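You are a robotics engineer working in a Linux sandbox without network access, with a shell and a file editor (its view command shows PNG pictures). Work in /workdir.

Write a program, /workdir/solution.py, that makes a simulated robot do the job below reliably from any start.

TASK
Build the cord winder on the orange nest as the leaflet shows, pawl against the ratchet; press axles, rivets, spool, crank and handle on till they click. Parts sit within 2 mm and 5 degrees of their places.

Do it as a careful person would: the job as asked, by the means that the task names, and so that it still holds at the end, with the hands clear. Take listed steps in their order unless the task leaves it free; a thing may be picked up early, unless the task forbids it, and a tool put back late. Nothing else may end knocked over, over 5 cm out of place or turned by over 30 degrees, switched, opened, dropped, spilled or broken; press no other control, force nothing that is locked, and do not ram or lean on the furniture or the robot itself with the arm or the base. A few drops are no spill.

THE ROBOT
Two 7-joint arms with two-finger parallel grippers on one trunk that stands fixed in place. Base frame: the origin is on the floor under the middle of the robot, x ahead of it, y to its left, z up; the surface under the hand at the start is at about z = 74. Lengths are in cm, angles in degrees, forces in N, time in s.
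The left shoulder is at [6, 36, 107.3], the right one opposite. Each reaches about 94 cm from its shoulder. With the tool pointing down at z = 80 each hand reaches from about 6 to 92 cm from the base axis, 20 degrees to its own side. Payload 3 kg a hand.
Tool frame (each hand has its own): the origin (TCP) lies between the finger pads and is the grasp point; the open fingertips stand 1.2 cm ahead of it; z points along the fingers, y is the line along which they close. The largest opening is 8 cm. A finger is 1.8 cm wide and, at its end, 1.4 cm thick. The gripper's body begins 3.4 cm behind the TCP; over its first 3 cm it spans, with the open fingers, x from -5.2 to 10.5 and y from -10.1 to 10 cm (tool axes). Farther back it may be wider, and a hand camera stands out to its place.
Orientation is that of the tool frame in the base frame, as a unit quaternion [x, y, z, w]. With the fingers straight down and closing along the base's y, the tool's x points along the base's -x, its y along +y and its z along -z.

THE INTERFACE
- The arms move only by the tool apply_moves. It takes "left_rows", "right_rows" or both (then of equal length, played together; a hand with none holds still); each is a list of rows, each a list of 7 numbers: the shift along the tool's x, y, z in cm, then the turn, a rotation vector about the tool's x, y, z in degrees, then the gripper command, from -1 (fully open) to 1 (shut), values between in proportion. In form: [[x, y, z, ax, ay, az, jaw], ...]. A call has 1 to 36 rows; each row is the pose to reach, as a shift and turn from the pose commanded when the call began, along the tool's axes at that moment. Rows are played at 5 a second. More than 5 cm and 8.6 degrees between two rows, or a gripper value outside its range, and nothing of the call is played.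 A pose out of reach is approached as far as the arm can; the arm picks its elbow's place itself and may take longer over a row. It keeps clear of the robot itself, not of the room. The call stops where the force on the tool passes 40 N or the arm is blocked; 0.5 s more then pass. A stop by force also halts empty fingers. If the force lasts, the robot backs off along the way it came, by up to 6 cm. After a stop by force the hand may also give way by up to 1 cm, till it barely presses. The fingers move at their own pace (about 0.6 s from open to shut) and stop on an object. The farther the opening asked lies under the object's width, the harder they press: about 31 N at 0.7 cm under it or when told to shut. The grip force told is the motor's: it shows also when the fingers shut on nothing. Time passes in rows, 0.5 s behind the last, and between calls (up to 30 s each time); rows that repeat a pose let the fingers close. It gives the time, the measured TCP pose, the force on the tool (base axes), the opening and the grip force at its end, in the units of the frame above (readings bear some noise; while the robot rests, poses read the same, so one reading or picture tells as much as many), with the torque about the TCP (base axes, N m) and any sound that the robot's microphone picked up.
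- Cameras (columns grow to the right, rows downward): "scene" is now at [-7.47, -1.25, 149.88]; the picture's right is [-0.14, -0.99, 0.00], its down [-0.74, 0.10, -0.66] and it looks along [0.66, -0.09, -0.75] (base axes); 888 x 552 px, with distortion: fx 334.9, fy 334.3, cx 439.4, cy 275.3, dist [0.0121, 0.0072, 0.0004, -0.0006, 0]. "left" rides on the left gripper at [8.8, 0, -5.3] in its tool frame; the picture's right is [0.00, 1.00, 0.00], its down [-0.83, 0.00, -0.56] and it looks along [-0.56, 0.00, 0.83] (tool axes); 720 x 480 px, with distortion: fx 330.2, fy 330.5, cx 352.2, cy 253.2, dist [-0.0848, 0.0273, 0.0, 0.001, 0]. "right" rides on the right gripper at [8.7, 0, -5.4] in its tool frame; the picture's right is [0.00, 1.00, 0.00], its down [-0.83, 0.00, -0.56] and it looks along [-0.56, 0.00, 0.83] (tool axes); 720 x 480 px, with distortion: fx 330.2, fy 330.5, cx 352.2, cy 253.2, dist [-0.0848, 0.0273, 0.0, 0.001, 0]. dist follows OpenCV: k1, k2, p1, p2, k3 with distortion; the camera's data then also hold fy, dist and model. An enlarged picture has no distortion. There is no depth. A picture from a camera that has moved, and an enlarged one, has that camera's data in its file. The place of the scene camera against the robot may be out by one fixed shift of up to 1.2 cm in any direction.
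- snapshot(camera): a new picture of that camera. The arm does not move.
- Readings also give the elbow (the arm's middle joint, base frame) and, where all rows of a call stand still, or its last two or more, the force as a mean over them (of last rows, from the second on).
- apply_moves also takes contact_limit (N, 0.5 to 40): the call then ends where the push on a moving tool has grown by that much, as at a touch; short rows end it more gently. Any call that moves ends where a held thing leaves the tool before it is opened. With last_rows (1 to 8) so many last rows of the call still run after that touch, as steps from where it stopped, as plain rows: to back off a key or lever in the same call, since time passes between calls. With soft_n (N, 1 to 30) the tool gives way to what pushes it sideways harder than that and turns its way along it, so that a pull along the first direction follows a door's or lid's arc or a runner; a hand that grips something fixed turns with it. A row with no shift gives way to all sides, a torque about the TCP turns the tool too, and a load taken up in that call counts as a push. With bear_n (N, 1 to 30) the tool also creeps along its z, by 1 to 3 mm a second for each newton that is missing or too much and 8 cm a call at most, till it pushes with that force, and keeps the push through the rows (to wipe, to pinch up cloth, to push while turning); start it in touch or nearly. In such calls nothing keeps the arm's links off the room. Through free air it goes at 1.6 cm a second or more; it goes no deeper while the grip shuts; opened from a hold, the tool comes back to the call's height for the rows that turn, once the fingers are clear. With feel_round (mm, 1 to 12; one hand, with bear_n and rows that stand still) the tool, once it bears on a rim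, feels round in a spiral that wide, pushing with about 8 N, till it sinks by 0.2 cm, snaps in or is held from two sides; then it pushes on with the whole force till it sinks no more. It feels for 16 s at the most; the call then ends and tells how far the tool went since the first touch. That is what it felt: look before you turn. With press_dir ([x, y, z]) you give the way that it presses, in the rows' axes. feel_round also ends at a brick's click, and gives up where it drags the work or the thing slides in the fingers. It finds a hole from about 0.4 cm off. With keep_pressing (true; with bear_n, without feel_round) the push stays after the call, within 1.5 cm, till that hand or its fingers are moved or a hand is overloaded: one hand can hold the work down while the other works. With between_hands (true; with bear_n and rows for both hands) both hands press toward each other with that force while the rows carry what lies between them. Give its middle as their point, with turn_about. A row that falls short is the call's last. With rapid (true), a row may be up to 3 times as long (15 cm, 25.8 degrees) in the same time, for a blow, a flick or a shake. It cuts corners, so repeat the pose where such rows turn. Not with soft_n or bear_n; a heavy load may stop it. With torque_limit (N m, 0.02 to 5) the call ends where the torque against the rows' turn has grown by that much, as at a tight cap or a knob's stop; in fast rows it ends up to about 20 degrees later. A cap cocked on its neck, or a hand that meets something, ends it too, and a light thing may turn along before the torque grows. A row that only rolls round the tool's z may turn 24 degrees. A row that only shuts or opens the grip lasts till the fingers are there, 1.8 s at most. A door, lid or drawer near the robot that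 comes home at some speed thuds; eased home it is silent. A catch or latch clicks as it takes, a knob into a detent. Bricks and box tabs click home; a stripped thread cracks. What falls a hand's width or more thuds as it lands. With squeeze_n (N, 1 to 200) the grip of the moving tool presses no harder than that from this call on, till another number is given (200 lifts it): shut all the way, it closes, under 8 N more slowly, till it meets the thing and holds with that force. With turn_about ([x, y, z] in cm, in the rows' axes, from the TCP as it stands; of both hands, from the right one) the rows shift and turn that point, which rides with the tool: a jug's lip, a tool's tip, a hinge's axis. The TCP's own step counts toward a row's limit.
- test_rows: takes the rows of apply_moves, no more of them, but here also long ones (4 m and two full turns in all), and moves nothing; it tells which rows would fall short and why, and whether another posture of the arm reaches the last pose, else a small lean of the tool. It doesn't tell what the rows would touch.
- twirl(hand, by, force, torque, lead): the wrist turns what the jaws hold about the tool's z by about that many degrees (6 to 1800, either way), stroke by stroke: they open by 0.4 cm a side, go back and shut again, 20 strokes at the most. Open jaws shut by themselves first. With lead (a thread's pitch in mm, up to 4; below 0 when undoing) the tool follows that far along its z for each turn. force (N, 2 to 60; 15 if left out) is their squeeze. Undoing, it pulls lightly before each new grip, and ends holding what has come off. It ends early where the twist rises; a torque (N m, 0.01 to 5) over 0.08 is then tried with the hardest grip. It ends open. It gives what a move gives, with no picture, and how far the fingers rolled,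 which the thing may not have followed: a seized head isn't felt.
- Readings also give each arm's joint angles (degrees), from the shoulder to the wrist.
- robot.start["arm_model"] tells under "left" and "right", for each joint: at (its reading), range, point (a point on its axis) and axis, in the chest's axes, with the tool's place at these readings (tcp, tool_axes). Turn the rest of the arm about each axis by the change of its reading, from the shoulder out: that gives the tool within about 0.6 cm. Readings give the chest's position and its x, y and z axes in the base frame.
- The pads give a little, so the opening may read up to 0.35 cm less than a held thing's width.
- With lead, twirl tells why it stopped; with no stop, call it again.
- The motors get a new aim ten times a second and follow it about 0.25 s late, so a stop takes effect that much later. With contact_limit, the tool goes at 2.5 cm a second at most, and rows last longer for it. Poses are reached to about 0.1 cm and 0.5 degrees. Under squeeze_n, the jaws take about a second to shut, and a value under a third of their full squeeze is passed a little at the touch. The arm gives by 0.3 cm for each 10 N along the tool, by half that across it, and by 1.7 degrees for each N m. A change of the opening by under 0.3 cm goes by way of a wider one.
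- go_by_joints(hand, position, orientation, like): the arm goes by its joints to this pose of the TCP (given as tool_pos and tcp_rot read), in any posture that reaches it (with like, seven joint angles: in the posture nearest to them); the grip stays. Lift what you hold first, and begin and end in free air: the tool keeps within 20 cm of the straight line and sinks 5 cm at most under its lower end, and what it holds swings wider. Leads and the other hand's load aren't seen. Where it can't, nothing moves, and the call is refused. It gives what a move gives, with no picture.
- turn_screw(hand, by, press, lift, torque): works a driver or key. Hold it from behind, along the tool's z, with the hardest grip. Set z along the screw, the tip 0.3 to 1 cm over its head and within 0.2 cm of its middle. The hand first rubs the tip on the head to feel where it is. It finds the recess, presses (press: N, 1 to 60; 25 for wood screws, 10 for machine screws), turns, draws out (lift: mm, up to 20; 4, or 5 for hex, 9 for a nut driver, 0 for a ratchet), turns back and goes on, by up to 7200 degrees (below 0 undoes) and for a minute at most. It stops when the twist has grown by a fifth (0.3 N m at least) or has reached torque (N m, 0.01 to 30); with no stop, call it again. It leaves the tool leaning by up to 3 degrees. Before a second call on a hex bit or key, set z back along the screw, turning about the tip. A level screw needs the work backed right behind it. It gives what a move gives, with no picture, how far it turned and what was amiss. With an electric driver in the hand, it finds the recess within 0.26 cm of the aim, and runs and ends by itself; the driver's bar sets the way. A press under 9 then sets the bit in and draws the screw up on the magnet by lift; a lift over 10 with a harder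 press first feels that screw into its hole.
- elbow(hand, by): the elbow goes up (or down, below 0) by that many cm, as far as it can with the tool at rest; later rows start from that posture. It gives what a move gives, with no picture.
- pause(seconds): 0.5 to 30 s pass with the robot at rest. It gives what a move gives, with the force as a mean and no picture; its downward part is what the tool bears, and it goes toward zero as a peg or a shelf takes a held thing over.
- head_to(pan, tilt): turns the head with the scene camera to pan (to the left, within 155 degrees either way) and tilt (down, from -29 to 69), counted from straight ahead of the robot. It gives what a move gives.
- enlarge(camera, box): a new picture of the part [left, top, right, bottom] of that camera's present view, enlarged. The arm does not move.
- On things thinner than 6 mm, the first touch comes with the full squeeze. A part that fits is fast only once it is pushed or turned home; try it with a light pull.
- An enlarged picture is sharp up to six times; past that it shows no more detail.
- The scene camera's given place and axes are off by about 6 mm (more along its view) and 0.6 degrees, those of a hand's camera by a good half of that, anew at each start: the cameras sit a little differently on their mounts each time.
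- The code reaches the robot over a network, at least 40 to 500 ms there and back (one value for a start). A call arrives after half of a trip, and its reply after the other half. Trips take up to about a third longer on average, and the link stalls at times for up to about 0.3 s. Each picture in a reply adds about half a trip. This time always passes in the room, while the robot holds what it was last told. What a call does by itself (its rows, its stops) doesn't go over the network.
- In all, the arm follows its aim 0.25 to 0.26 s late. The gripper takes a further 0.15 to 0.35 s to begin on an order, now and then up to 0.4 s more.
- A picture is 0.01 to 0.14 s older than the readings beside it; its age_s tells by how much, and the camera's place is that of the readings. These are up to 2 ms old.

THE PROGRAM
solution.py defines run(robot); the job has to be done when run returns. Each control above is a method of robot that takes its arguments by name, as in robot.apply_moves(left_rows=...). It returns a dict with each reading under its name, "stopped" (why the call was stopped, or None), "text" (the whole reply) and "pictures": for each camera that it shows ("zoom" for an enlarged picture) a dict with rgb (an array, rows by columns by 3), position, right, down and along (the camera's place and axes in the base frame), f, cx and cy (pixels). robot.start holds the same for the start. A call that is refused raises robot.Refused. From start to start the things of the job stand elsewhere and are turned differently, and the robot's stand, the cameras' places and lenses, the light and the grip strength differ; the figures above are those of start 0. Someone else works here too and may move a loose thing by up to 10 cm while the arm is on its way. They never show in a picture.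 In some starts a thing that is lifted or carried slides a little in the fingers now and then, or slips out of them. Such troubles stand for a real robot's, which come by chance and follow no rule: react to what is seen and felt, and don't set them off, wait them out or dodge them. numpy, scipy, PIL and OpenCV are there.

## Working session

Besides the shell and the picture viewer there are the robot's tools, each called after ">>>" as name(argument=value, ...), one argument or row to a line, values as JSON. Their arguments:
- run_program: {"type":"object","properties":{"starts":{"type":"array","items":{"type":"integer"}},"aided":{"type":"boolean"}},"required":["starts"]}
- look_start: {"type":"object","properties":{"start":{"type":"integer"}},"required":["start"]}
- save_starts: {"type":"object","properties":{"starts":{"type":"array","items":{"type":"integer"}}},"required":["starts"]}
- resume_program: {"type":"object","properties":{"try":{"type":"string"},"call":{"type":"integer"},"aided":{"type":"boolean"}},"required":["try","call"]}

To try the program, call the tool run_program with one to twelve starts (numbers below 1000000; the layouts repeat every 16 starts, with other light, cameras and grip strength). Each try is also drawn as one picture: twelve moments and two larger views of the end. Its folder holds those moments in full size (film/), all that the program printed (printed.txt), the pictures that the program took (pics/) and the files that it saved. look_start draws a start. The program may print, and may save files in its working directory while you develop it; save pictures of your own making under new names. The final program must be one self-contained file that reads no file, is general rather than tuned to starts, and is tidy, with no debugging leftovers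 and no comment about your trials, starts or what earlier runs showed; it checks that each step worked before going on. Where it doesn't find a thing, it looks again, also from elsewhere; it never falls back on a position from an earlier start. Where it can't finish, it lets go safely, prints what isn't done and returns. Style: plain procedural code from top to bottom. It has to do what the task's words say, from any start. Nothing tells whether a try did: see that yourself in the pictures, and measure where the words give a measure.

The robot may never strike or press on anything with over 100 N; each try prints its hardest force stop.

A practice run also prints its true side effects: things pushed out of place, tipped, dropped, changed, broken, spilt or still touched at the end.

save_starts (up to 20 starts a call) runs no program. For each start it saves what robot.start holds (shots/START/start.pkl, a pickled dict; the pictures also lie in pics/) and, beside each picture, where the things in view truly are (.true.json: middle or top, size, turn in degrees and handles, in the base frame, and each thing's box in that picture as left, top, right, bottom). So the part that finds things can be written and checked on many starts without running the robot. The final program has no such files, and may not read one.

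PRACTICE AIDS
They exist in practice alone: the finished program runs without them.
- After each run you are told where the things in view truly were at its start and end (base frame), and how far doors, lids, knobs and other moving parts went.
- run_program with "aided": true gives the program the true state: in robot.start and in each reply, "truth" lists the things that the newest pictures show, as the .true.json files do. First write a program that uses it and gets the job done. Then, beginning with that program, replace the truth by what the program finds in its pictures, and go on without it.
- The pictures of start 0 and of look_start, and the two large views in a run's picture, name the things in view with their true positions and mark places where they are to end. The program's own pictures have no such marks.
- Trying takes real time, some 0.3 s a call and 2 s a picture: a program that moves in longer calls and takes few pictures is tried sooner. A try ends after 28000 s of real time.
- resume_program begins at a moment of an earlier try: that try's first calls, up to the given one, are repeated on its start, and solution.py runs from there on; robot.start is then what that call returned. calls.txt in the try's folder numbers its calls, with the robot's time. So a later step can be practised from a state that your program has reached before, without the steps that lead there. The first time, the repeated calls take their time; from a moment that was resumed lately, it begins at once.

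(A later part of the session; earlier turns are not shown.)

View /workdir/pics/a.png

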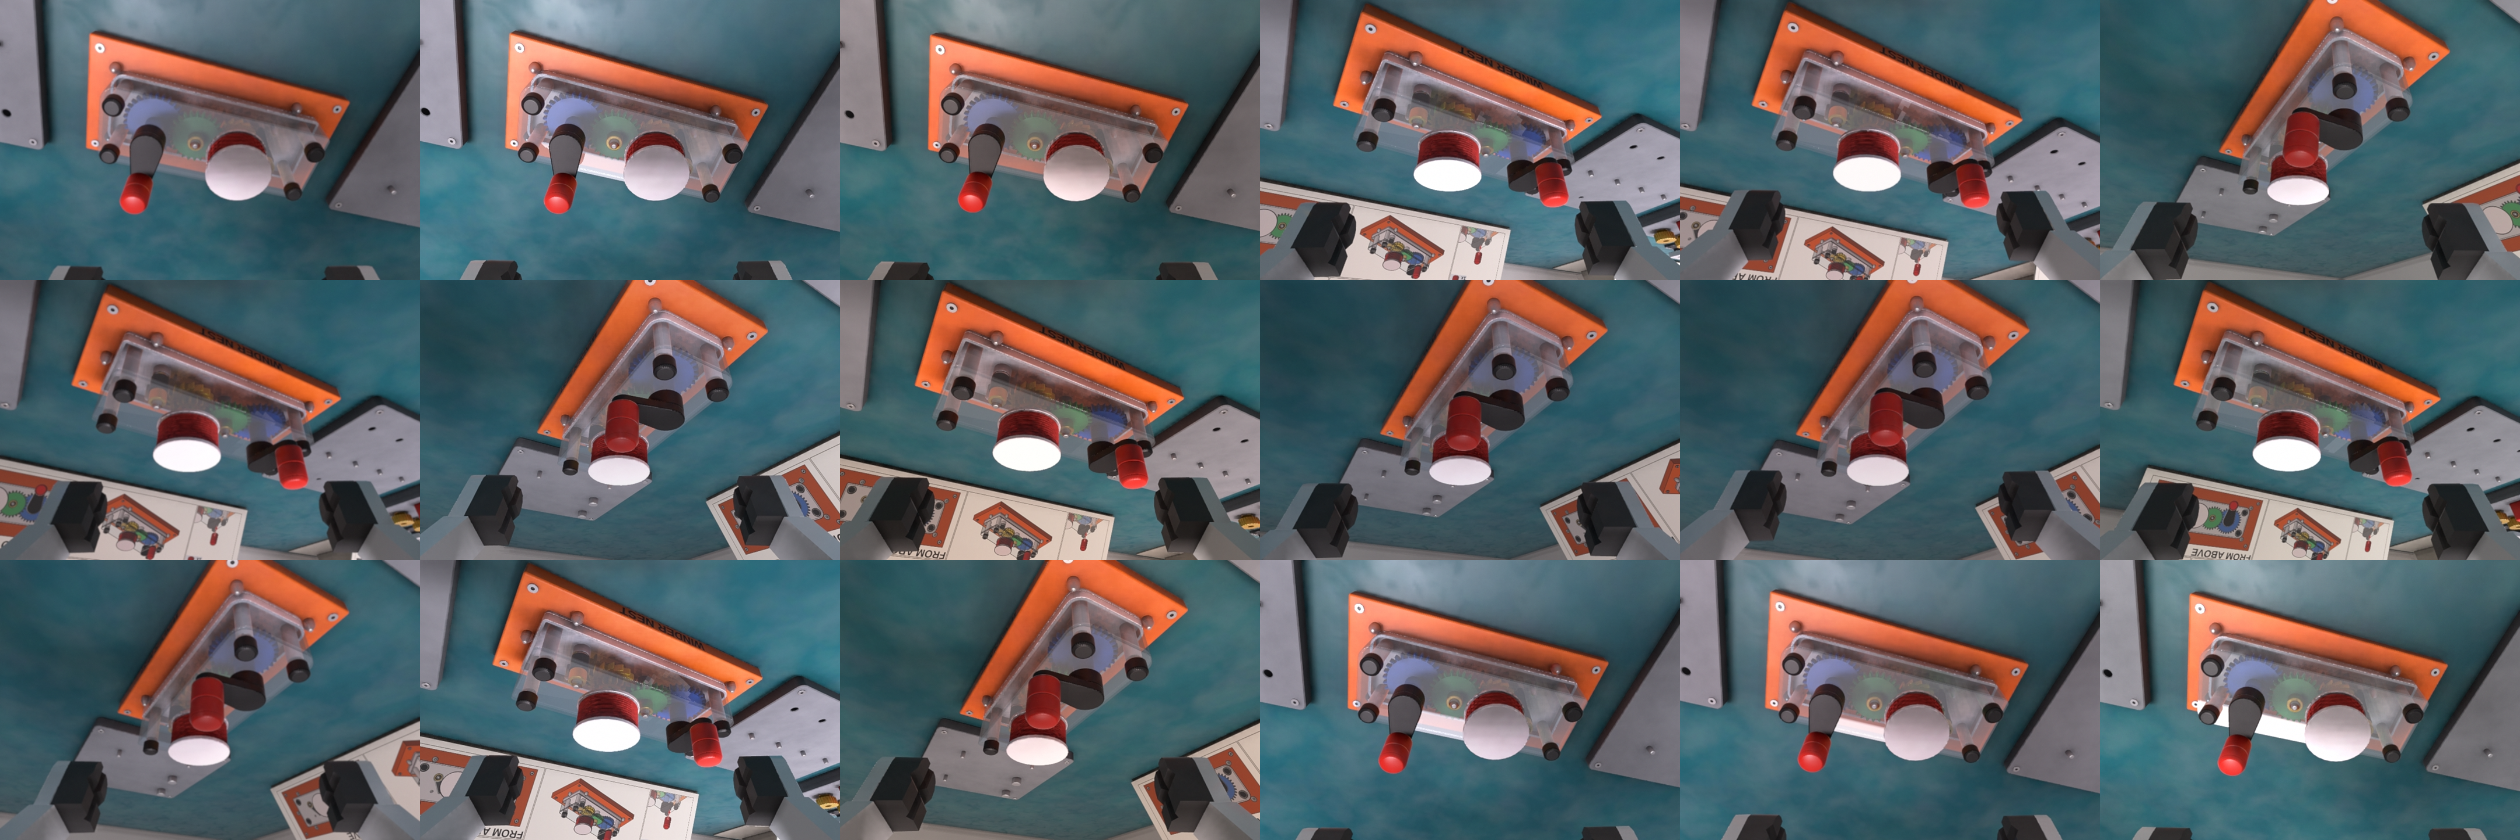

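```bash
cd /workdir && wc -l src/* && cat src/70*
```

```text
   382 src/10_base.py
   140 src/15_shapes.py
   103 src/20_calib.py
   160 src/30_see.py
    93 src/33_room.py
   192 src/35_fit.py
   154 src/37_inspect.py
   116 src/40_survey.py
   324 src/50_grips.py
   310 src/60_handling.py
   357 src/70_assembly.py
  2331 total


# ---------------------------------------------------------------- seating a part

# Each step with its seat in the frame of the case, and the height over the seat at which a part meets its hole or shaft.
STEPS = [("case", (0, 0, 0))] + [("axle", (*at, 0.38)) for at in BOSSES] \
    + [(kind, (*BOSSES[k], 1.23)) for kind, k in (("blue", 0), ("yellow", 2), ("pawl", 3), ("green", 1))] \
    + [("spacer", (*BOSSES[k], 2.53)) for k in (1, 3)] + [("cover", (0, 0, 1.0))] + [("rivet", (*at, 2.7)) for at in POSTS] \
    + [("crank", (*BOSSES[0], 3.85)), ("spool", (*BOSSES[2], 3.85)), ("handle", (*CRANK_PIN, 1.6))]
ENTRY = {"case": 0.85, "axle": 0.62, "blue": 2.55, "yellow": 2.55, "green": 2.55, "pawl": 2.55, "spacer": 1.25, "cover": 1.55,
         "rivet": 1.0, "crank": 1.1, "spool": 1.1, "handle": 1.15}
CLICKING = ("axle", "rivet", "crank", "spool", "handle")
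PAWL_OUT, PAWL_IN = -9, 1
MESHING_TURNS = {"green": PITCH["green"] * np.array([1, -1, 0.3, 1.3, -0.3, -1.3, 0.5, -0.5, 1.5, -0.7, 0.7]), "pawl": [-3, 3]}


def seating_pose(part, seat):
    """The best tool pose for seating a held part, or None where its grip does not allow it."""
    T = seat @ spins(np.arange(0, 359, TURN_STEP.get(part["kind"], 15))) @ part["grip"]
    costs = seat_costs(shift(0, 0, 0.15) @ T, part["width"], relief())[part["hand"]]
    log("seating", part["kind"], round(costs.min(), 2))  #DBG
    return cheapest(part["hand"], T, costs, 5)[1] if part["firm"] else None


def threaded(kind, gap):
    """Whether a part that is so much too high has found its hole or shaft."""
    return gap < ENTRY[kind] - min(0.35, ENTRY[kind] / 4)


def press_home(hand, kind, T):
    """Presses harder and harder till a click, or till a part without one is down; tells how much too high it stays."""
    clicks = W["clicks"]
    for newtons in (16, 23, 30):
        gap = tool(hand)[2, 3] - T[2, 3]
        if W["clicks"] > clicks or (gap < 0.15 and kind not in CLICKING) or (newtons > 16 and not threaded(kind, gap)):
            break
        press(hand, newtons)
    ease(hand)
    return tool(hand)[2, 3] - T[2, 3]


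def lower(part, T):
    """Lowers a held part as far as it goes toward its seat, and tells how much too high it stays."""
    hand, kind, clicks = part["hand"], part["kind"], W["clicks"]
    gap = sink(hand, T)
    if kind in CLICKING and W["clicks"] == clicks and gap < ENTRY[kind] + 0.25 or kind in ("case", "cover") and gap < 0.5:
        gap = press_home(hand, kind, T)
    part["clicked"] = W["clicks"] > clicks
    log("LOWER", kind, round(gap, 2), part["clicked"])  #DBG
    return gap


def lower_again(part, T, rise):
    """Lifts a held part a little and lowers it toward another pose."""
    hand = part["hand"]
    above = shift(0, 0, tool(hand)[2, 3] - T[2, 3] + rise) @ T
    move(hand, shift(0, 0, rise) @ tool(hand), above, step=0.5)
    creep(hand, above, tries=2)
    return lower(part, T)


def turned(T, seat, angle):
    return seat @ spin(angle) @ inverse(seat) @ T


def swing_in(pawl, seat):
    """Turns the held pawl on its axle till it lies against the ratchet."""
    hand = pawl["hand"]
    angle = PAWL_IN - heading(inverse(seat) @ tool(hand) @ inverse(pawl["grip"]))
    play(hand, [turned(W["aim"][hand], seat, angle * min(k / 6, 1)) for k in range(1, 9)])


def mount(part, seat, home):
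    """Puts a held part on its seat; it stays in the hand where it does not find its hole or shaft."""
    hand, kind, room = part["hand"], part["kind"], relief()
    T = first = turned(home, seat, PAWL_OUT * (kind == "pawl"))
    hover(hand, shift(0, 0, ENTRY[kind] + 1.2) @ T, room)
    creep(hand, shift(0, 0, ENTRY[kind] + 0.25) @ T, 0.8, tries=3)
    gap = lower(part, T)
    for angle in (0, 180, 60, 240, 120, 300):
        if not part["clicked"] and not threaded(kind, gap) and gap < ENTRY[kind] + 0.25:
            T = shift(apply(spin(angle), [0.18, 0, 0])) @ first
            gap = lower_again(part, T, 0.3)
    if not part["clicked"] and not threaded(kind, gap):
        move(hand, shift(0, 0, 3) @ tool(hand), step=0.5)
        return
    first = shift((tool(hand) - T)[:3, 3] * [1, 1, 0]) @ T
    for angle in MESHING_TURNS.get(kind, []):
        T = turned(first, seat, angle)
        if 0.2 < gap < 0.75 and room_cost(shift(0, 0, 0.15) @ T[None], (part["width"],), room) < 2:
            gap = lower_again(part, T, 0.45)
    ease(hand)
    if kind == "pawl":
        swing_in(part, seat)
    part["felt"] = part["clicked"] if kind in CLICKING else gap < 0.2
    log("MOUNTED", kind, round(gap, 2), part["felt"])  #DBG
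    let_go(hand, part["width"] + 0.7)


def push_down(part, seat):
    """Presses on top of a part that sits on its seat but is not home."""
    kind, clicks = part["kind"], W["clicks"]
    height = {"case": 1.0, "crank": 1.6}.get(kind, HEIGHT[kind])
    log("PUSH DOWN", kind)  #DBG
    room, top = relief(), apply(part["pose"], height * UP)
    poses = np.array([tool_frame(top + (TIP + 0.4) * UP, yaw) for yaw in ANY])
    costs = seat_costs(poses, 0, room)
    hand = min(SIDE, key=lambda name: costs[name].min())
    part["pushed"], T = True, cheapest(hand, poses, costs[hand])[1]
    if T is None:
        return
    hover(hand, T, room)
    set_jaws(hand, 0)
    creep(hand, T, 0.8, tries=2)
    T[2, 3] = seat[2, 3] + height + TIP
    sink(hand, T)
    gap = press_home(hand, kind, T) if W["clicks"] == clicks else 0
    part["pose"][2, 3] = seat[2, 3] + gap
    part["felt"] = W["clicks"] > clicks if kind in CLICKING else gap < 0.15
    move(hand, shift(0, 0, 3) @ tool(hand), step=0.7)


def the(kind):
    return next(part for part in W["parts"] if part["kind"] == kind)


def seat_of(kind, at):
    """The seat of a step; the handle's is taken a little to the side on which the ratchet holds the crank."""
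    return the("crank")["pose"] @ shift(at) @ shift(-0.04, 0, 0) if kind == "handle" else W["case"] @ shift(at)


def seen_on_seat(part, seat, views):
    """How a part lies against its seat in the pictures of the nest, and how well they agree with that."""
    kind = part["kind"]
    fine = fine_patches(part, apply(seat, MIDDLE[kind]), views)
    pose = fit_teeth(kind, fit(kind, seat, fine, (0.3, 0.2) + FINE, LEVEL, True), fine, LEVEL)
    part["fine"] = fine; log("SITS", kind, np.round((inverse(seat) @ pose)[:3, 3], 2), round(heading(inverse(seat) @ pose), 1), "agree %.2f crisp %.2f" % (agreement(kind, pose, fine), crispness(kind, pose, fine, TOOTHED.get(kind))), versus_truth(kind, pose)); record("seat", part, pose, len(views))  #DBG
    return inverse(seat) @ pose, (agreement(kind, pose, fine) + crispness(kind, pose, fine, TOOTHED.get(kind))) / 2


def near_seat(offset, height):
    return np.linalg.norm(offset[:2, 3]) < 0.3 and -0.3 < offset[2, 3] < height and tilt_of(offset) < 10


def accept(part, seat, offset, views):
    """Counts a part as seated, keeps the pictures for later comparison, and measures anew where the case is."""
    angle = heading(offset) * (part["kind"] not in ("case", "cover"))
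    if part["kind"] == "crank":
        angle = np.degrees(apply(offset, (*CRANK_PIN, 2))[0] / -CRANK_PIN[1])
    part["seat"] = inverse(W["case"]) @ seat @ spin(angle)
    W["before"] = [{key: value for key, value in view.items() if key != "change"} for view in views]
    fine = fine_patches(the("case"), middle_of(the("case")), W["before"])
    found = fit("case", W["case"], fine, (0.2,) + FINE, FLAT, True)
    log("CASE", np.round((inverse(W["nest"]) @ found)[:3, 3], 3), round(heading(inverse(W["nest"]) @ found), 2), round(merit("case", found, fine), 2), round(crispness("case", found, fine), 2), versus_truth("case", found))  #DBG
    if np.linalg.norm((found - W["nest"])[:2, 3]) < 0.35:
        W["case"] = found
    for part in W["parts"]:
        if "seat" in part:
            part["pose"] = W["case"] @ part["seat"]


def set_pawl(pawl):
    """Turns the seated pawl back against the ratchet where the pictures show that it has swung."""
    pawl["checked"], seat = True, pawl["pose"] @ spin(-heading(pawl["seat"]))
    for _ in range(3):
        seen = {angle: seen_on_seat(pawl, seat @ spin(angle), W["before"]) for angle in (0, PAWL_OUT)}
        angle = max(seen, key=lambda start: seen[start][1])
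        angle += heading(seen[angle][0])
        log("PAWL at", round(angle, 1))  #DBG
        pawl["pose"] = seat @ spin(angle)
        plan = not -3 < angle < 3.5 and plan_direct(pawl, seat, relief(pawl))
        if not plan:
            break
        if grasp(pawl, plan):
            swing_in(pawl, seat)
            let_go(plan["hand"], plan["width"] + 0.7)
        W["before"] = [{key: value for key, value in view.items() if key != "change"} for view in nest_views()]


# ---------------------------------------------------------------- the job

def loose_parts():
    return [part for part in W["parts"] if "seat" not in part and part["pose"] is not None]


def hands_clear():
    for hand in sorted(SIDE, key=lambda name: -tool(name)[2, 3]):
        park(hand, go if "ground" in W else travel)


def search_bench():
    """Looks for the parts whose places are not known, in turn on the nest and over the whole bench."""
    W["searches"] += 1
    if "before" in W and W["searches"] % 2:
        find_parts(nest_views())
    else:
        hands_clear()
        views = survey()
        for part in loose_parts():
            if "before" not in W or not on_nest(part):
                part["pose"] = None
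        if "board" not in W:
            set_white(views)
            find_leaflet(views)
            map_ground()
        find_parts(views)
    log("FOUND", " ".join(p["kind"] + (" MISSING" if p["pose"] is None else " %.2f" % p["score"]) for p in W["parts"] if "seat" not in p))  #DBG


def locate(part, views):
    """Measures a loose part, and tells whether it is where it was thought to be."""
    pose, score = measure(part, views)
    log("LOCATE", part["kind"], round(score, 2), np.round(pose[:3, 3], 2), round(tilt_of(pose)), versus_truth(part["kind"], pose)); record("near", part, pose, len(views))  #DBG
    enough = 0.25 if "change" in views[0] else {"case": 0.75, "cover": 0.6}.get(part["kind"], 0.5) - 0.08 * part["doubts"]
    part.update(pose=pose if score > enough else None, felt=False)
    part["doubts"] += score <= enough
    return score > enough


def make_room(part):
    """Takes up what is in the way of a part that cannot be gripped where it lies, or moves it with the fingertips."""
    plan = part["kind"] == "cover" and not on_nest(part) and plan_dragging(part)
    if plan:
        return drag(part, plan)
    own = apply(part["pose"], SKIN[part["kind"]])
    gaps = [(gap_between(own, apply(other["pose"], SKIN[other["kind"]])), other) for other in loose_parts() if other is not part]
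    for gap, other in sorted(gaps, key=lambda entry: entry[0] + 2 * entry[1]["lifts"]):
        if gap + 2 * other["lifts"] < 6 and plan_shifting(other, relief(other), 20) and locate(other, close_views(other)):
            plan = plan_shifting(other, relief(other), 20)
            if plan:
                return pick(other, plan)
    plan = plan_nudging(part)
    if not plan:
        raise Trouble(f"the {part['kind']} cannot be gripped where it lies")
    drag(part, plan)


def take_up(part, seat):
    """Takes a part up for a seat or, with none, to set it aside."""
    room = relief(part)
    plan = seat is not None and (plan_direct(part, seat, room) or plan_shifting(part, room, 6) or plan_handover(part, seat, room))
    plan = plan or plan_shifting(part, room, 20)
    if plan:
        pick(part, plan)
    else:
        make_room(part)


def deliver(part, seat):
    """Brings a held part nearer to a seat or, with none, sets it aside."""
    examine(part)
    home = None if seat is None else seating_pose(part, seat)
    if home is not None and part["misses"] < 2:
        part["misses"] += 1
        return mount(part, seat, home)
    part["misses"] = 0
    stands = release_pose(part["kind"], part["grip"], part["width"])[0] < 6
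    if seat is None or stands or not hand_over(part, seat):
        set_down(part)


def advance(kind, at):
    """Does the next thing that a step needs, and tells whether the step is done."""
    if kind == "spacer" and "checked" not in the("pawl"):
        set_pawl(the("pawl"))
    loose = loose_parts()
    carried = [part for part in loose if "hand" in part]
    wanted = [part for part in loose if part["kind"] == kind]
    lost = sum(part["pose"] is None for part in W["parts"])
    if not carried and (not wanted or lost and W["searches"] < 2):
        search_bench()
        return False
    seat = seat_of(kind, at)
    blocking = [part for part in loose if on_nest(part)]
    part = min(carried or blocking or wanted,
               key=lambda part: (not part.get("felt"), part["kind"] == kind, np.linalg.norm(middle_of(part) - seat[:3, 3])))
    if carried:
        deliver(part, seat if part["kind"] == kind and not any(other is not part for other in blocking) else None)
        return False
    views = nest_views() if blocking and ("before" in W or part.get("felt")) else close_views(part)
    if part["kind"] == kind and part.get("felt"):
        offset, score = seen_on_seat(part, seat, views)
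        if score > 0.48 and near_seat(offset, 0.2) or score > 0.3 and kind in CLICKING:
            accept(part, seat, offset, views)
            return True
    if not locate(part, views):
        return False
    offset = inverse(seat) @ part["pose"]
    on_seat = part["kind"] == kind and (kind in ROUND or abs(heading(offset)) < 15)
    if on_seat and near_seat(offset, ENTRY[kind]) and not part.get("pushed"):
        push_down(part, seat)
    elif on_seat and near_seat(offset, 0.2):
        accept(part, seat, offset, nest_views())
        return True
    else:
        take_up(part, seat if part["kind"] == kind else None)
    return False


def recover():
    """Draws both hands back from whatever they were at."""
    wait()
    for hand in SIDE:
        W["aim"][hand] = tool(hand)
        if gap_between(*(apply(tool(name), gripper_skin(width_of(name))) for name in SIDE)) < 3:
            move(hand, tool(hand) @ shift(0, 0, -5), step=0.7)
    for hand in SIDE:
        if tool(hand)[2, 3] < W["table"] + 14:
            move(hand, shift(0, 0, 5) @ tool(hand), step=0.7)


def install(kind, at):
    """Carries out one step, with new tries after whatever goes wrong."""
    W["searches"], troubles = 0, []
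    for _ in range(45):
        try:
            if troubles and troubles[-1] is not None:
                recover()
            troubles.append(None)
            if advance(kind, at):
                return
        except Exception as trouble:
            log("TROUBLE", repr(trouble), "" if isinstance(trouble, Trouble) else __import__("traceback").format_exc())  #DBG
            troubles.append(trouble)
        if W["searches"] > 7 or sum(trouble is not None for trouble in troubles) > 6:
            break
    raise Trouble(next((str(trouble) for trouble in troubles[::-1] if trouble), f"the {kind} is lost or does not go in"))


def prepare():
    W["nest"] = W["case"] = calibrate(find_nest())
    W["table"] = W["nest"][2, 3] - PLATE
    W["parts"] = [{"kind": kind, "pose": None, "tried": [], "lifts": 0, "doubts": 0, "balks": 0, "misses": 0, "nudges": 0}
                  for kind in COUNT for _ in range(COUNT[kind])]


def finish():
    """Sets down whatever is still held and takes both hands clear."""
    for action in [recover] + [lambda part=part: set_down(part) for part in loose_parts() if "hand" in part] + [hands_clear]:
        try:
            action()
        except Exception as trouble:
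            print(f"While clearing the hands: {trouble}.")


def run(robot):
    begin(robot)
    left = list(STEPS)
    try:
        prepare()
        while left:
            install(*left[0])
            left.pop(0)
        print("The cord winder is built.")
    except Exception as trouble:
        print(f"Stopped: {trouble}. Not fitted: {', '.join(kind for kind, _ in left)}.")
    finish()
```

```bash
cd /workdir && cat src/60*
```

```text
# ---------------------------------------------------------------- handling parts

def force(hand):
    return np.array(W["reply"].get(hand + "_mean force", W["reply"][hand + "_force"]))


def creep(hand, T, step=0.5, limit=4.0, tries=0):
    """Takes a tool to a pose in short steps that make up for its lag; False where it meets something on the way."""
    free, lag = force(hand), np.zeros(3)
    for station in line(tool(hand), T, step) + [None] * tries:
        if station is None:
            if np.linalg.norm(tool(hand)[:3, 3] - T[:3, 3]) < 0.05:
                break
            station = T
        if play(hand, [shift(lag) @ station], contact_limit=limit)["stopped"] or np.linalg.norm(force(hand) - free) > limit + 1.5:
            return False
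        lag += 0.4 * (station[:3, 3] - tool(hand)[:3, 3])
    return True


def sink(hand, T):
    """Lowers a tool toward a pose, giving way sideways, till it bears on something; tells how much too high it stays."""
    clicks = W["clicks"]
    for _ in range(40):
        push, gap = force(hand), tool(hand)[2, 3] - T[2, 3]
        log("   sink %.2f" % gap, np.round(tool(hand)[:2, 3] - T[:2, 3], 2), push, W["reply"].get("heard", ""))  #DBG
        if push[2] > 4 or W["clicks"] > clicks or gap < -0.5 or tool(hand)[2, 3] - W["aim"][hand][2, 3] > 0.65:
            break
        give = 0.015 * push[:2] * (abs(push[:2]) > 1)
        if play(hand, [shift(*give, -0.2) @ W["aim"][hand]] * 3)["stopped"]:
            break
    return tool(hand)[2, 3] - T[2, 3]


def press(hand, newtons):
    play(hand, [W["aim"][hand]] * 8, bear_n=newtons, press_dir=(-tool(hand)[2, :3]).tolist())
    log("   press", newtons, np.round(tool(hand)[:3, 3], 2), force(hand), W["reply"].get("heard", ""))  #DBG


def ease(hand):
    """Takes the load off a tool that bears on something."""
    for _ in range(5):
        if np.linalg.norm(force(hand)) < 2.5:
            break
        play(hand, [shift(force(hand) * [0.012, 0.012, 0.035]) @ W["aim"][hand]] * 4)
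        W["aim"][hand] = tool(hand)


def let_go(hand, opening):
    """Opens a gripper and draws it back."""
    part = held(hand)
    if part:
        part["pose"] = tool(hand) @ inverse(part["grip"])
        del part["hand"]
    set_jaws(hand, min(opening, 8))
    move(hand, tool(hand) @ shift(0, 0, -3.5), step=0.5)


def holds(hand, width):
    return width - 0.4 < width_of(hand) < width + 0.2


def centred(grip, planned):
    """A grip once the fingers have pushed the part into the middle."""
    return grip @ shift(0, (inverse(grip) @ planned)[1, 3], 0)


def on_nest(part):
    return (abs(apply(inverse(W["nest"]) @ part["pose"], SKIN[part["kind"]])) < [9.5, 4.4, 12]).all(1).any()


def still_there(part, hand):
    """Whether a picture from where the hand is shows a part at its known place."""
    kind, pose = part["kind"], part["pose"]
    views = fine_patches(part, middle_of(part), [shoot(hand, middle_of(part), SIZE[kind] + 1)])
    log("still there", kind, round(agreement(kind, pose, views), 2), round(crispness(kind, pose, views, TOOTHED.get(kind)), 2))  #DBG
    score = min(agreement(kind, pose, views) + 0.25, crispness(kind, pose, views, TOOTHED.get(kind)))
    part["balks"] = 0 if score > 0.55 - 0.2 * part["balks"] else part["balks"] + 1
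    return part["balks"] == 0


def grasp(part, plan):
    """Grips a part as planned, and tells whether it is held; if not, the hand draws back."""
    hand, T = plan["hand"], part["pose"] @ plan["G"]
    log("PICK", part["kind"], hand, "cost", round(plan["cost"], 2), "w", plan["width"], "lean", round(angle_between(T[:3, 2], -UP)), "tip", np.round(apply(plan["G"], [0, 0, TIP]), 2))  #DBG
    park(OTHER[hand], go)
    go(hand, T @ shift(0, 0, -3.5))
    set_jaws(hand, plan["opening"])
    if not on_nest(part) and not still_there(part, hand):
        return False
    if creep(hand, T, tries=3):
        set_jaws(hand, 0)
        if holds(hand, plan["width"]):
            grip = centred(inverse(part["pose"]) @ tool(hand), plan["G"])
            part.update(hand=hand, grip=grip, width=plan["width"], firm=plan["firm"], clicked=False, pushed=False)
            ease(hand)
            return True
    let_go(hand, plan["opening"])
    return False


def pick(part, plan):
    """Takes a part up; a grip that fails, or that is to be the last, is noted so that another comes next."""
    tried = shift(-middle_of(part)) @ part["pose"] @ plan["G"]
    gripped = grasp(part, plan)
    if "direct" in plan or not gripped:
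        part["tried"].append(tried)
    if gripped:
        part.update(lifts=part["lifts"] + 1, doubts=0)
        move(plan["hand"], shift(0, 0, 4) @ W["aim"][plan["hand"]], step=0.7)


def show(part):
    """Pictures of a held part over the bare table, from both hands."""
    hand, room, size = part["hand"], relief(), SIZE[part["kind"]]
    yaw = (115 if part["width"] > 3 else 90) * SIDE[hand]
    T = tool_frame([0, 0, 0], -yaw)
    pose = T @ inverse(part["grip"])
    lowest = min(apply(pose, SKIN[part["kind"]])[:, 2].min(), -TIP)
    spot = free_spots(4, room)[0]
    spot[:2] = max(spot[0], 40), np.clip(spot[1], -14, 14)
    T = hover(hand, shift(spot - apply(pose, MIDDLE[part["kind"]]) * [1, 1, 0] + (4 - lowest) * UP) @ T, room)
    point = apply(T @ inverse(part["grip"]), MIDDLE[part["kind"]])
    for distance in range(20, 40, 2):
        viewer = viewpoint(point, distance, yaw, 26)
        if gap_between(apply(viewer, gripper_skin(8)), apply(T, bulk(hand))) > 3.5 and reachable(OTHER[hand], viewer):
            break
    go(OTHER[hand], viewer, room)
    set_jaws(OTHER[hand], 8.0)
    wait()
    return [shoot(camera, point, size + 1.5) for camera in (hand, OTHER[hand])]


def coverage(kind, pose, views):
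    """The area of a shape in the pictures that looks like the part, less what does not; steel mirrors anything."""
    insides = [view["like"][paint(np.zeros(view["like"].shape, np.uint8), view, SHAPE[kind], pose, 1) > 0] for view in views]
    return sum(np.maximum(inside, -0.4 if kind == "axle" else -1).sum() for inside in insides) * views[0]["cell"] ** 2


def pose_in_hand(part, views):
    """The pose of a held part in some pictures, and how well they agree with it."""
    kind, T = part["kind"], views[0]["hands"][0][0]
    taken = T @ inverse(part["grip"])
    sliding = np.c_[T[:3, [0, 2]].T, np.zeros((2, 3))]
    if kind not in ROUND or kind in TOOTHED:
        sliding = np.vstack([sliding, np.r_[0, 0, 0, taken[:3, 2]]] + [np.r_[T[:3, 1], 0, 0, 0]] * (kind not in ROUND))
    swinging = np.vstack([sliding, np.r_[0, 0, 0, T[:3, 1]]]) if SIZE[kind] < 2.2 else np.eye(6)
    rough = patches(kind, apply(taken, MIDDLE[kind]), views, 0.02 + 0.008 * SIZE[kind], but=part)
    poses = [max((T @ shift(x, 0, z + 0.5) @ turn([0, angle, 0]) @ shift(0, 0, -0.5) @ inverse(part["grip"])
                  for x in np.arange(-0.6, 0.7, 0.2) for z in np.arange(-0.2, 1.7, 0.2)), key=lambda pose: coverage(kind, pose, rough))
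             for angle in (0, -10, 10, -22, 22, -36, 36, -52, 52, -70, 70, 90)]
    poses = [taken, poses[0]] * 2 + sorted(poses[1:], key=lambda pose: -coverage(kind, pose, rough))[:3]
    freedoms = [sliding] * 2 + [swinging] * 5
    poses = [fit(kind, pose, rough, (0.3, 0.2, 0.2), freedom, True) for pose, freedom in zip(poses, freedoms)]
    fine = fine_patches(part, apply(max(poses, key=lambda pose: coverage(kind, pose, rough)), MIDDLE[kind]), views)
    poses = [fit_teeth(kind, fit(kind, pose, fine, FINE, freedom, True), fine, freedom) for pose, freedom in zip(poses, freedoms)]
    areas = np.array([coverage(kind, pose, rough) for pose in poses])
    swung = np.array([angle_between(pose[:3, 2], taken[:3, 2]) for pose in poses])
    x, _, z = np.array([(pose - taken)[:3] @ np.r_[MIDDLE[kind], 1] @ T[:3, :3] for pose in poses]).T
    doubts = np.interp(swung, [0, 0.2, 30], [0, 0.25, 0.3] if kind in SLIM else [0, 0.03, 0.12]) + 0.12 * abs(x) + 0.04 * abs(z) + 0.25 * np.maximum(-z, 0)
    edges = [crispness(kind, pose, fine, TOOTHED.get(kind)) for pose in poses]
    pose = poses[np.argmax(areas / max(areas.max(), 0.5) + edges - doubts)]
    log("swung", swung.round(1), areas.round(2), np.round(edges, 2))  #DBG
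    part["fine"] = fine  #DBG
    return pose, (agreement(kind, pose, fine) + crispness(kind, pose, fine)) / 2


def examine(part):
    """Measures how a part lies in the fingers."""
    hand = part["hand"]
    views = show(part)
    pose, score = pose_in_hand(part, views)
    log_hand(part, pose, score, views)  #DBG
    if score > 0.35:
        part["grip"] = inverse(pose) @ views[0]["hands"][0][0]
    part["grip"] = from_above(part["kind"], part["grip"])


def set_down(part):
    """Stands a held part on a free stretch of the table."""
    hand, room = part["hand"], relief()
    poses, costs = release_costs(part, part["grip"], part["width"], room, free_spots(SIZE[part["kind"]], room))
    cost, T = cheapest(hand, poses, costs[hand])
    if T is None:
        raise Trouble(f"there is no place to set the {part['kind']} down")
    log("SET DOWN", part["kind"], round(cost, 2), np.round(T[:3, 3], 1))  #DBG
    hover(hand, T, room)
    if creep(hand, shift(0, 0, 0.25) @ T, 0.8):
        creep(hand, shift(0, 0, -0.04) @ T, 0.1, 2)
    let_go(hand, part["width"] + 1)


def hand_over(part, seat):
    """Passes a part to the other hand in a grip that suits its seat, and tells whether there is such a grip."""
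    hand, taker, room = part["hand"], OTHER[part["hand"]], relief()
    cost, G, width = second_grip(part["grip"], taking_grips(part["kind"], seat, room)[taker], side_view_of_gripper())
    log("HANDOVER", part["kind"], round(cost, 2), width)  #DBG
    if cost == np.inf:
        return False
    pose = meeting_pose(hand, part["grip"], G, free_spots(2, room)[0])
    park(taker, go)
    go(hand, pose @ part["grip"], room)
    wait()
    T = tool(hand) @ inverse(part["grip"]) @ G
    go(taker, T @ shift(0, 0, -7), room)
    set_jaws(taker, width + 1.6)
    if holds(hand, part["width"]) and creep(taker, T, tries=3):
        set_jaws(taker, 0)
        if holds(taker, width):
            grip = centred(part["grip"] @ inverse(tool(hand)) @ tool(taker), G)
            part.update(hand=taker, grip=grip, width=width, firm=True)
    leaver = OTHER[part["hand"]]
    set_jaws(leaver, max(width, part["width"]) + 1.6)
    move(leaver, tool(leaver) @ shift(0, 0, -7), step=0.7)
    park(leaver, go)
    return True


def swung_cover(pose, end, length):
    """The pose of the cover after one of its ends has been pulled so far toward the robot."""
    pivot = pose @ shift(-4 * end, 0, 0)
    return pivot @ spin(-np.sign(pose[0, 1]) * end * np.degrees(length / 9.5)) @ inverse(pivot) @ pose


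def plan_dragging(part):
    """The best way to hook the fingertips behind an end of the cover and to pull it away from the leaflet, or None."""
    pose, room, without, best = part["pose"], relief(), relief(part), {"cost": np.inf}
    away = -np.sign(pose[0, 1]) * pose[:3, 1]
    near_side = SKIN["cover"][SKIN["cover"][:, 1] * pose[0, 1] < 0]
    for end in (-1, 1):
        ways = np.array(list(product((5.5, 6.8), (1.2, 1.45), (0, -15, 15, -28, 28), (10, 14, 17, 20, 23, 26, -30, -34, -38, -43),
                                     (1.1, 0.8, 0.6))))
        T = np.array([tool_frame(apply(pose, [along * end, 0, HEIGHT["cover"]]) - away * (2.9 + behind + abs(yaw) / 50),
                                 wrap(heading(pose) + 90, 180) + yaw + 180 * (pitch < 0), pitch) @ shift(0, 0, depth - TIP)
                      for along, behind, yaw, pitch, depth in ways])
        costs = {hand: cost + abs(ways[:, 2]) / 25 + ways[:, 0] / 3 - ways[:, 4] for hand, cost in seat_costs(T, 0, room).items()}
        possible = np.minimum(*costs.values()) < np.inf
        T, costs = T[possible], {hand: cost[possible] for hand, cost in costs.items()}
        for length in np.arange(0.5, 4.6, 0.5):
            if headroom(apply(swung_cover(pose, end, length), near_side), without[0.4]) < -0.3:
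                break
            blocked = room_cost(shift(away * (length + 0.3)) @ T, (0,), without) == np.inf
            for hand in SIDE:
                costs[hand][blocked] = np.inf
                cost, start = cheapest(hand, T, costs[hand] - 2 * length + 0.5 * end * pose[:3, 0] @ W["board"][:3, 1], best["cost"])
                if length >= 2 and cost < best["cost"]:
                    best = dict(cost=cost, hand=hand, T=start, length=length, away=away, after=partial(swung_cover, pose, end))
    return best if "hand" in best else None


def fingertip_poses(body):
    """Poses of the shut fingertips behind some points that rest on z = 0, for a push along x, and their costs."""
    tips, top, poses, costs = np.vstack(fingers(FINGER_SKIN, 0)), body[:, 2].max(), [], []
    for yaw, pitch, height in product(range(0, 360, 45), (0, 12, 24, -13, -26, -39), (0.16, 0.45, 0.75, 1.15)):
        T = tool_frame([0, 0, 0], yaw, pitch)
        T[2, 3] = height - apply(T, tips)[:, 2].min()
        x, y, z = apply(T, tips).T
        if height < top - 0.3:
            back, touching = body[:, 0].min() - 0.35 - x[z < top + 0.1].max(), y[z < max(0.7 * top, height + 0.1)]
            for aside in (-touching.min(), -touching.max(), -touching.mean(), 0.3 - touching.min(), -0.3 - touching.max()):
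                poses.append(shift(back, aside, 0) @ T)
                costs.append(height + abs(aside + touching.mean()))
    return np.array(poses), np.array(costs)


def plan_nudging(part):
    """The best way to push a part with the shut fingertips to where it has more room, or None."""
    pose, room, without, best = part["pose"], relief(), relief(part, (0, 0.1, 0.2, 0.4, 0.8)), {"cost": np.inf}
    body, middle = apply(pose, SKIN[part["kind"]]), middle_of(part)
    floor = body[:, 2].min()
    space = cv2.distanceTransform(np.uint8(abs(without[0.1] - floor) < 0.3), cv2.DIST_L2, 3) / 10
    core = body + (middle - body) * [0.3, 0.3, 0]
    for angle in ANY:
        frame = shift(*middle[:2], floor) @ spin(heading(W["nest"]) + angle)
        if headroom(core + frame[:3, 0] * 0.8, without[0]) < -0.3:
            continue
        poses, awkward = fingertip_poses(apply(inverse(frame), body))
        away, T = frame[:3, 0], frame @ poses
        costs = seat_costs(T, 0, room)
        left = np.flatnonzero(np.minimum(*costs.values()) < np.inf)
        for length in np.arange(0.8, 15, 0.7):
            left = left[room_cost(shift(away * (length + 0.35)) @ T[left], (0,), without) < np.inf]
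            if not len(left) or headroom(core + away * length, without[0]) < -0.3:
                break
            gain = 4 * min(space[cells(middle + away * length)] - SIZE[part["kind"]], 2.5) + np.cos(np.radians(angle) + 2 * part["nudges"])
            for hand in SIDE:
                cost, start = cheapest(hand, T[left], (costs[hand] + awkward)[left] + 0.1 * length - gain, best["cost"])
                if cost < best["cost"]:
                    best = dict(cost=cost, hand=hand, T=start, length=length, away=away, after=partial(shifted, pose, away))
    return best if "hand" in best else None


def shifted(pose, away, length):
    return shift(away * length) @ pose


def drag(part, plan):
    """Moves a part over the bench with the shut fingertips, as planned."""
    hand, T, away = plan["hand"], plan["T"], plan["away"]
    log("DRAG", part["kind"], round(plan["length"], 1), np.round(away, 2), hand, np.round(T[:3, 3], 1), np.round(T[:3, 2], 2))  #DBG
    part["nudges"] += 1
    park(OTHER[hand], go)
    go(hand, T @ shift(0, 0, -4))
    set_jaws(hand, 0)
    if creep(hand, T, tries=2):
        move(hand, shift(away * (plan["length"] + 0.3)) @ T, step=0.3, contact_limit=8)
        part["pose"] = plan["after"](max((tool(hand) - T)[:3, 3] @ away - 0.3, 0))
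    move(hand, shift(-0.3 * away) @ tool(hand) @ shift(0, 0, -4), step=0.7)
```

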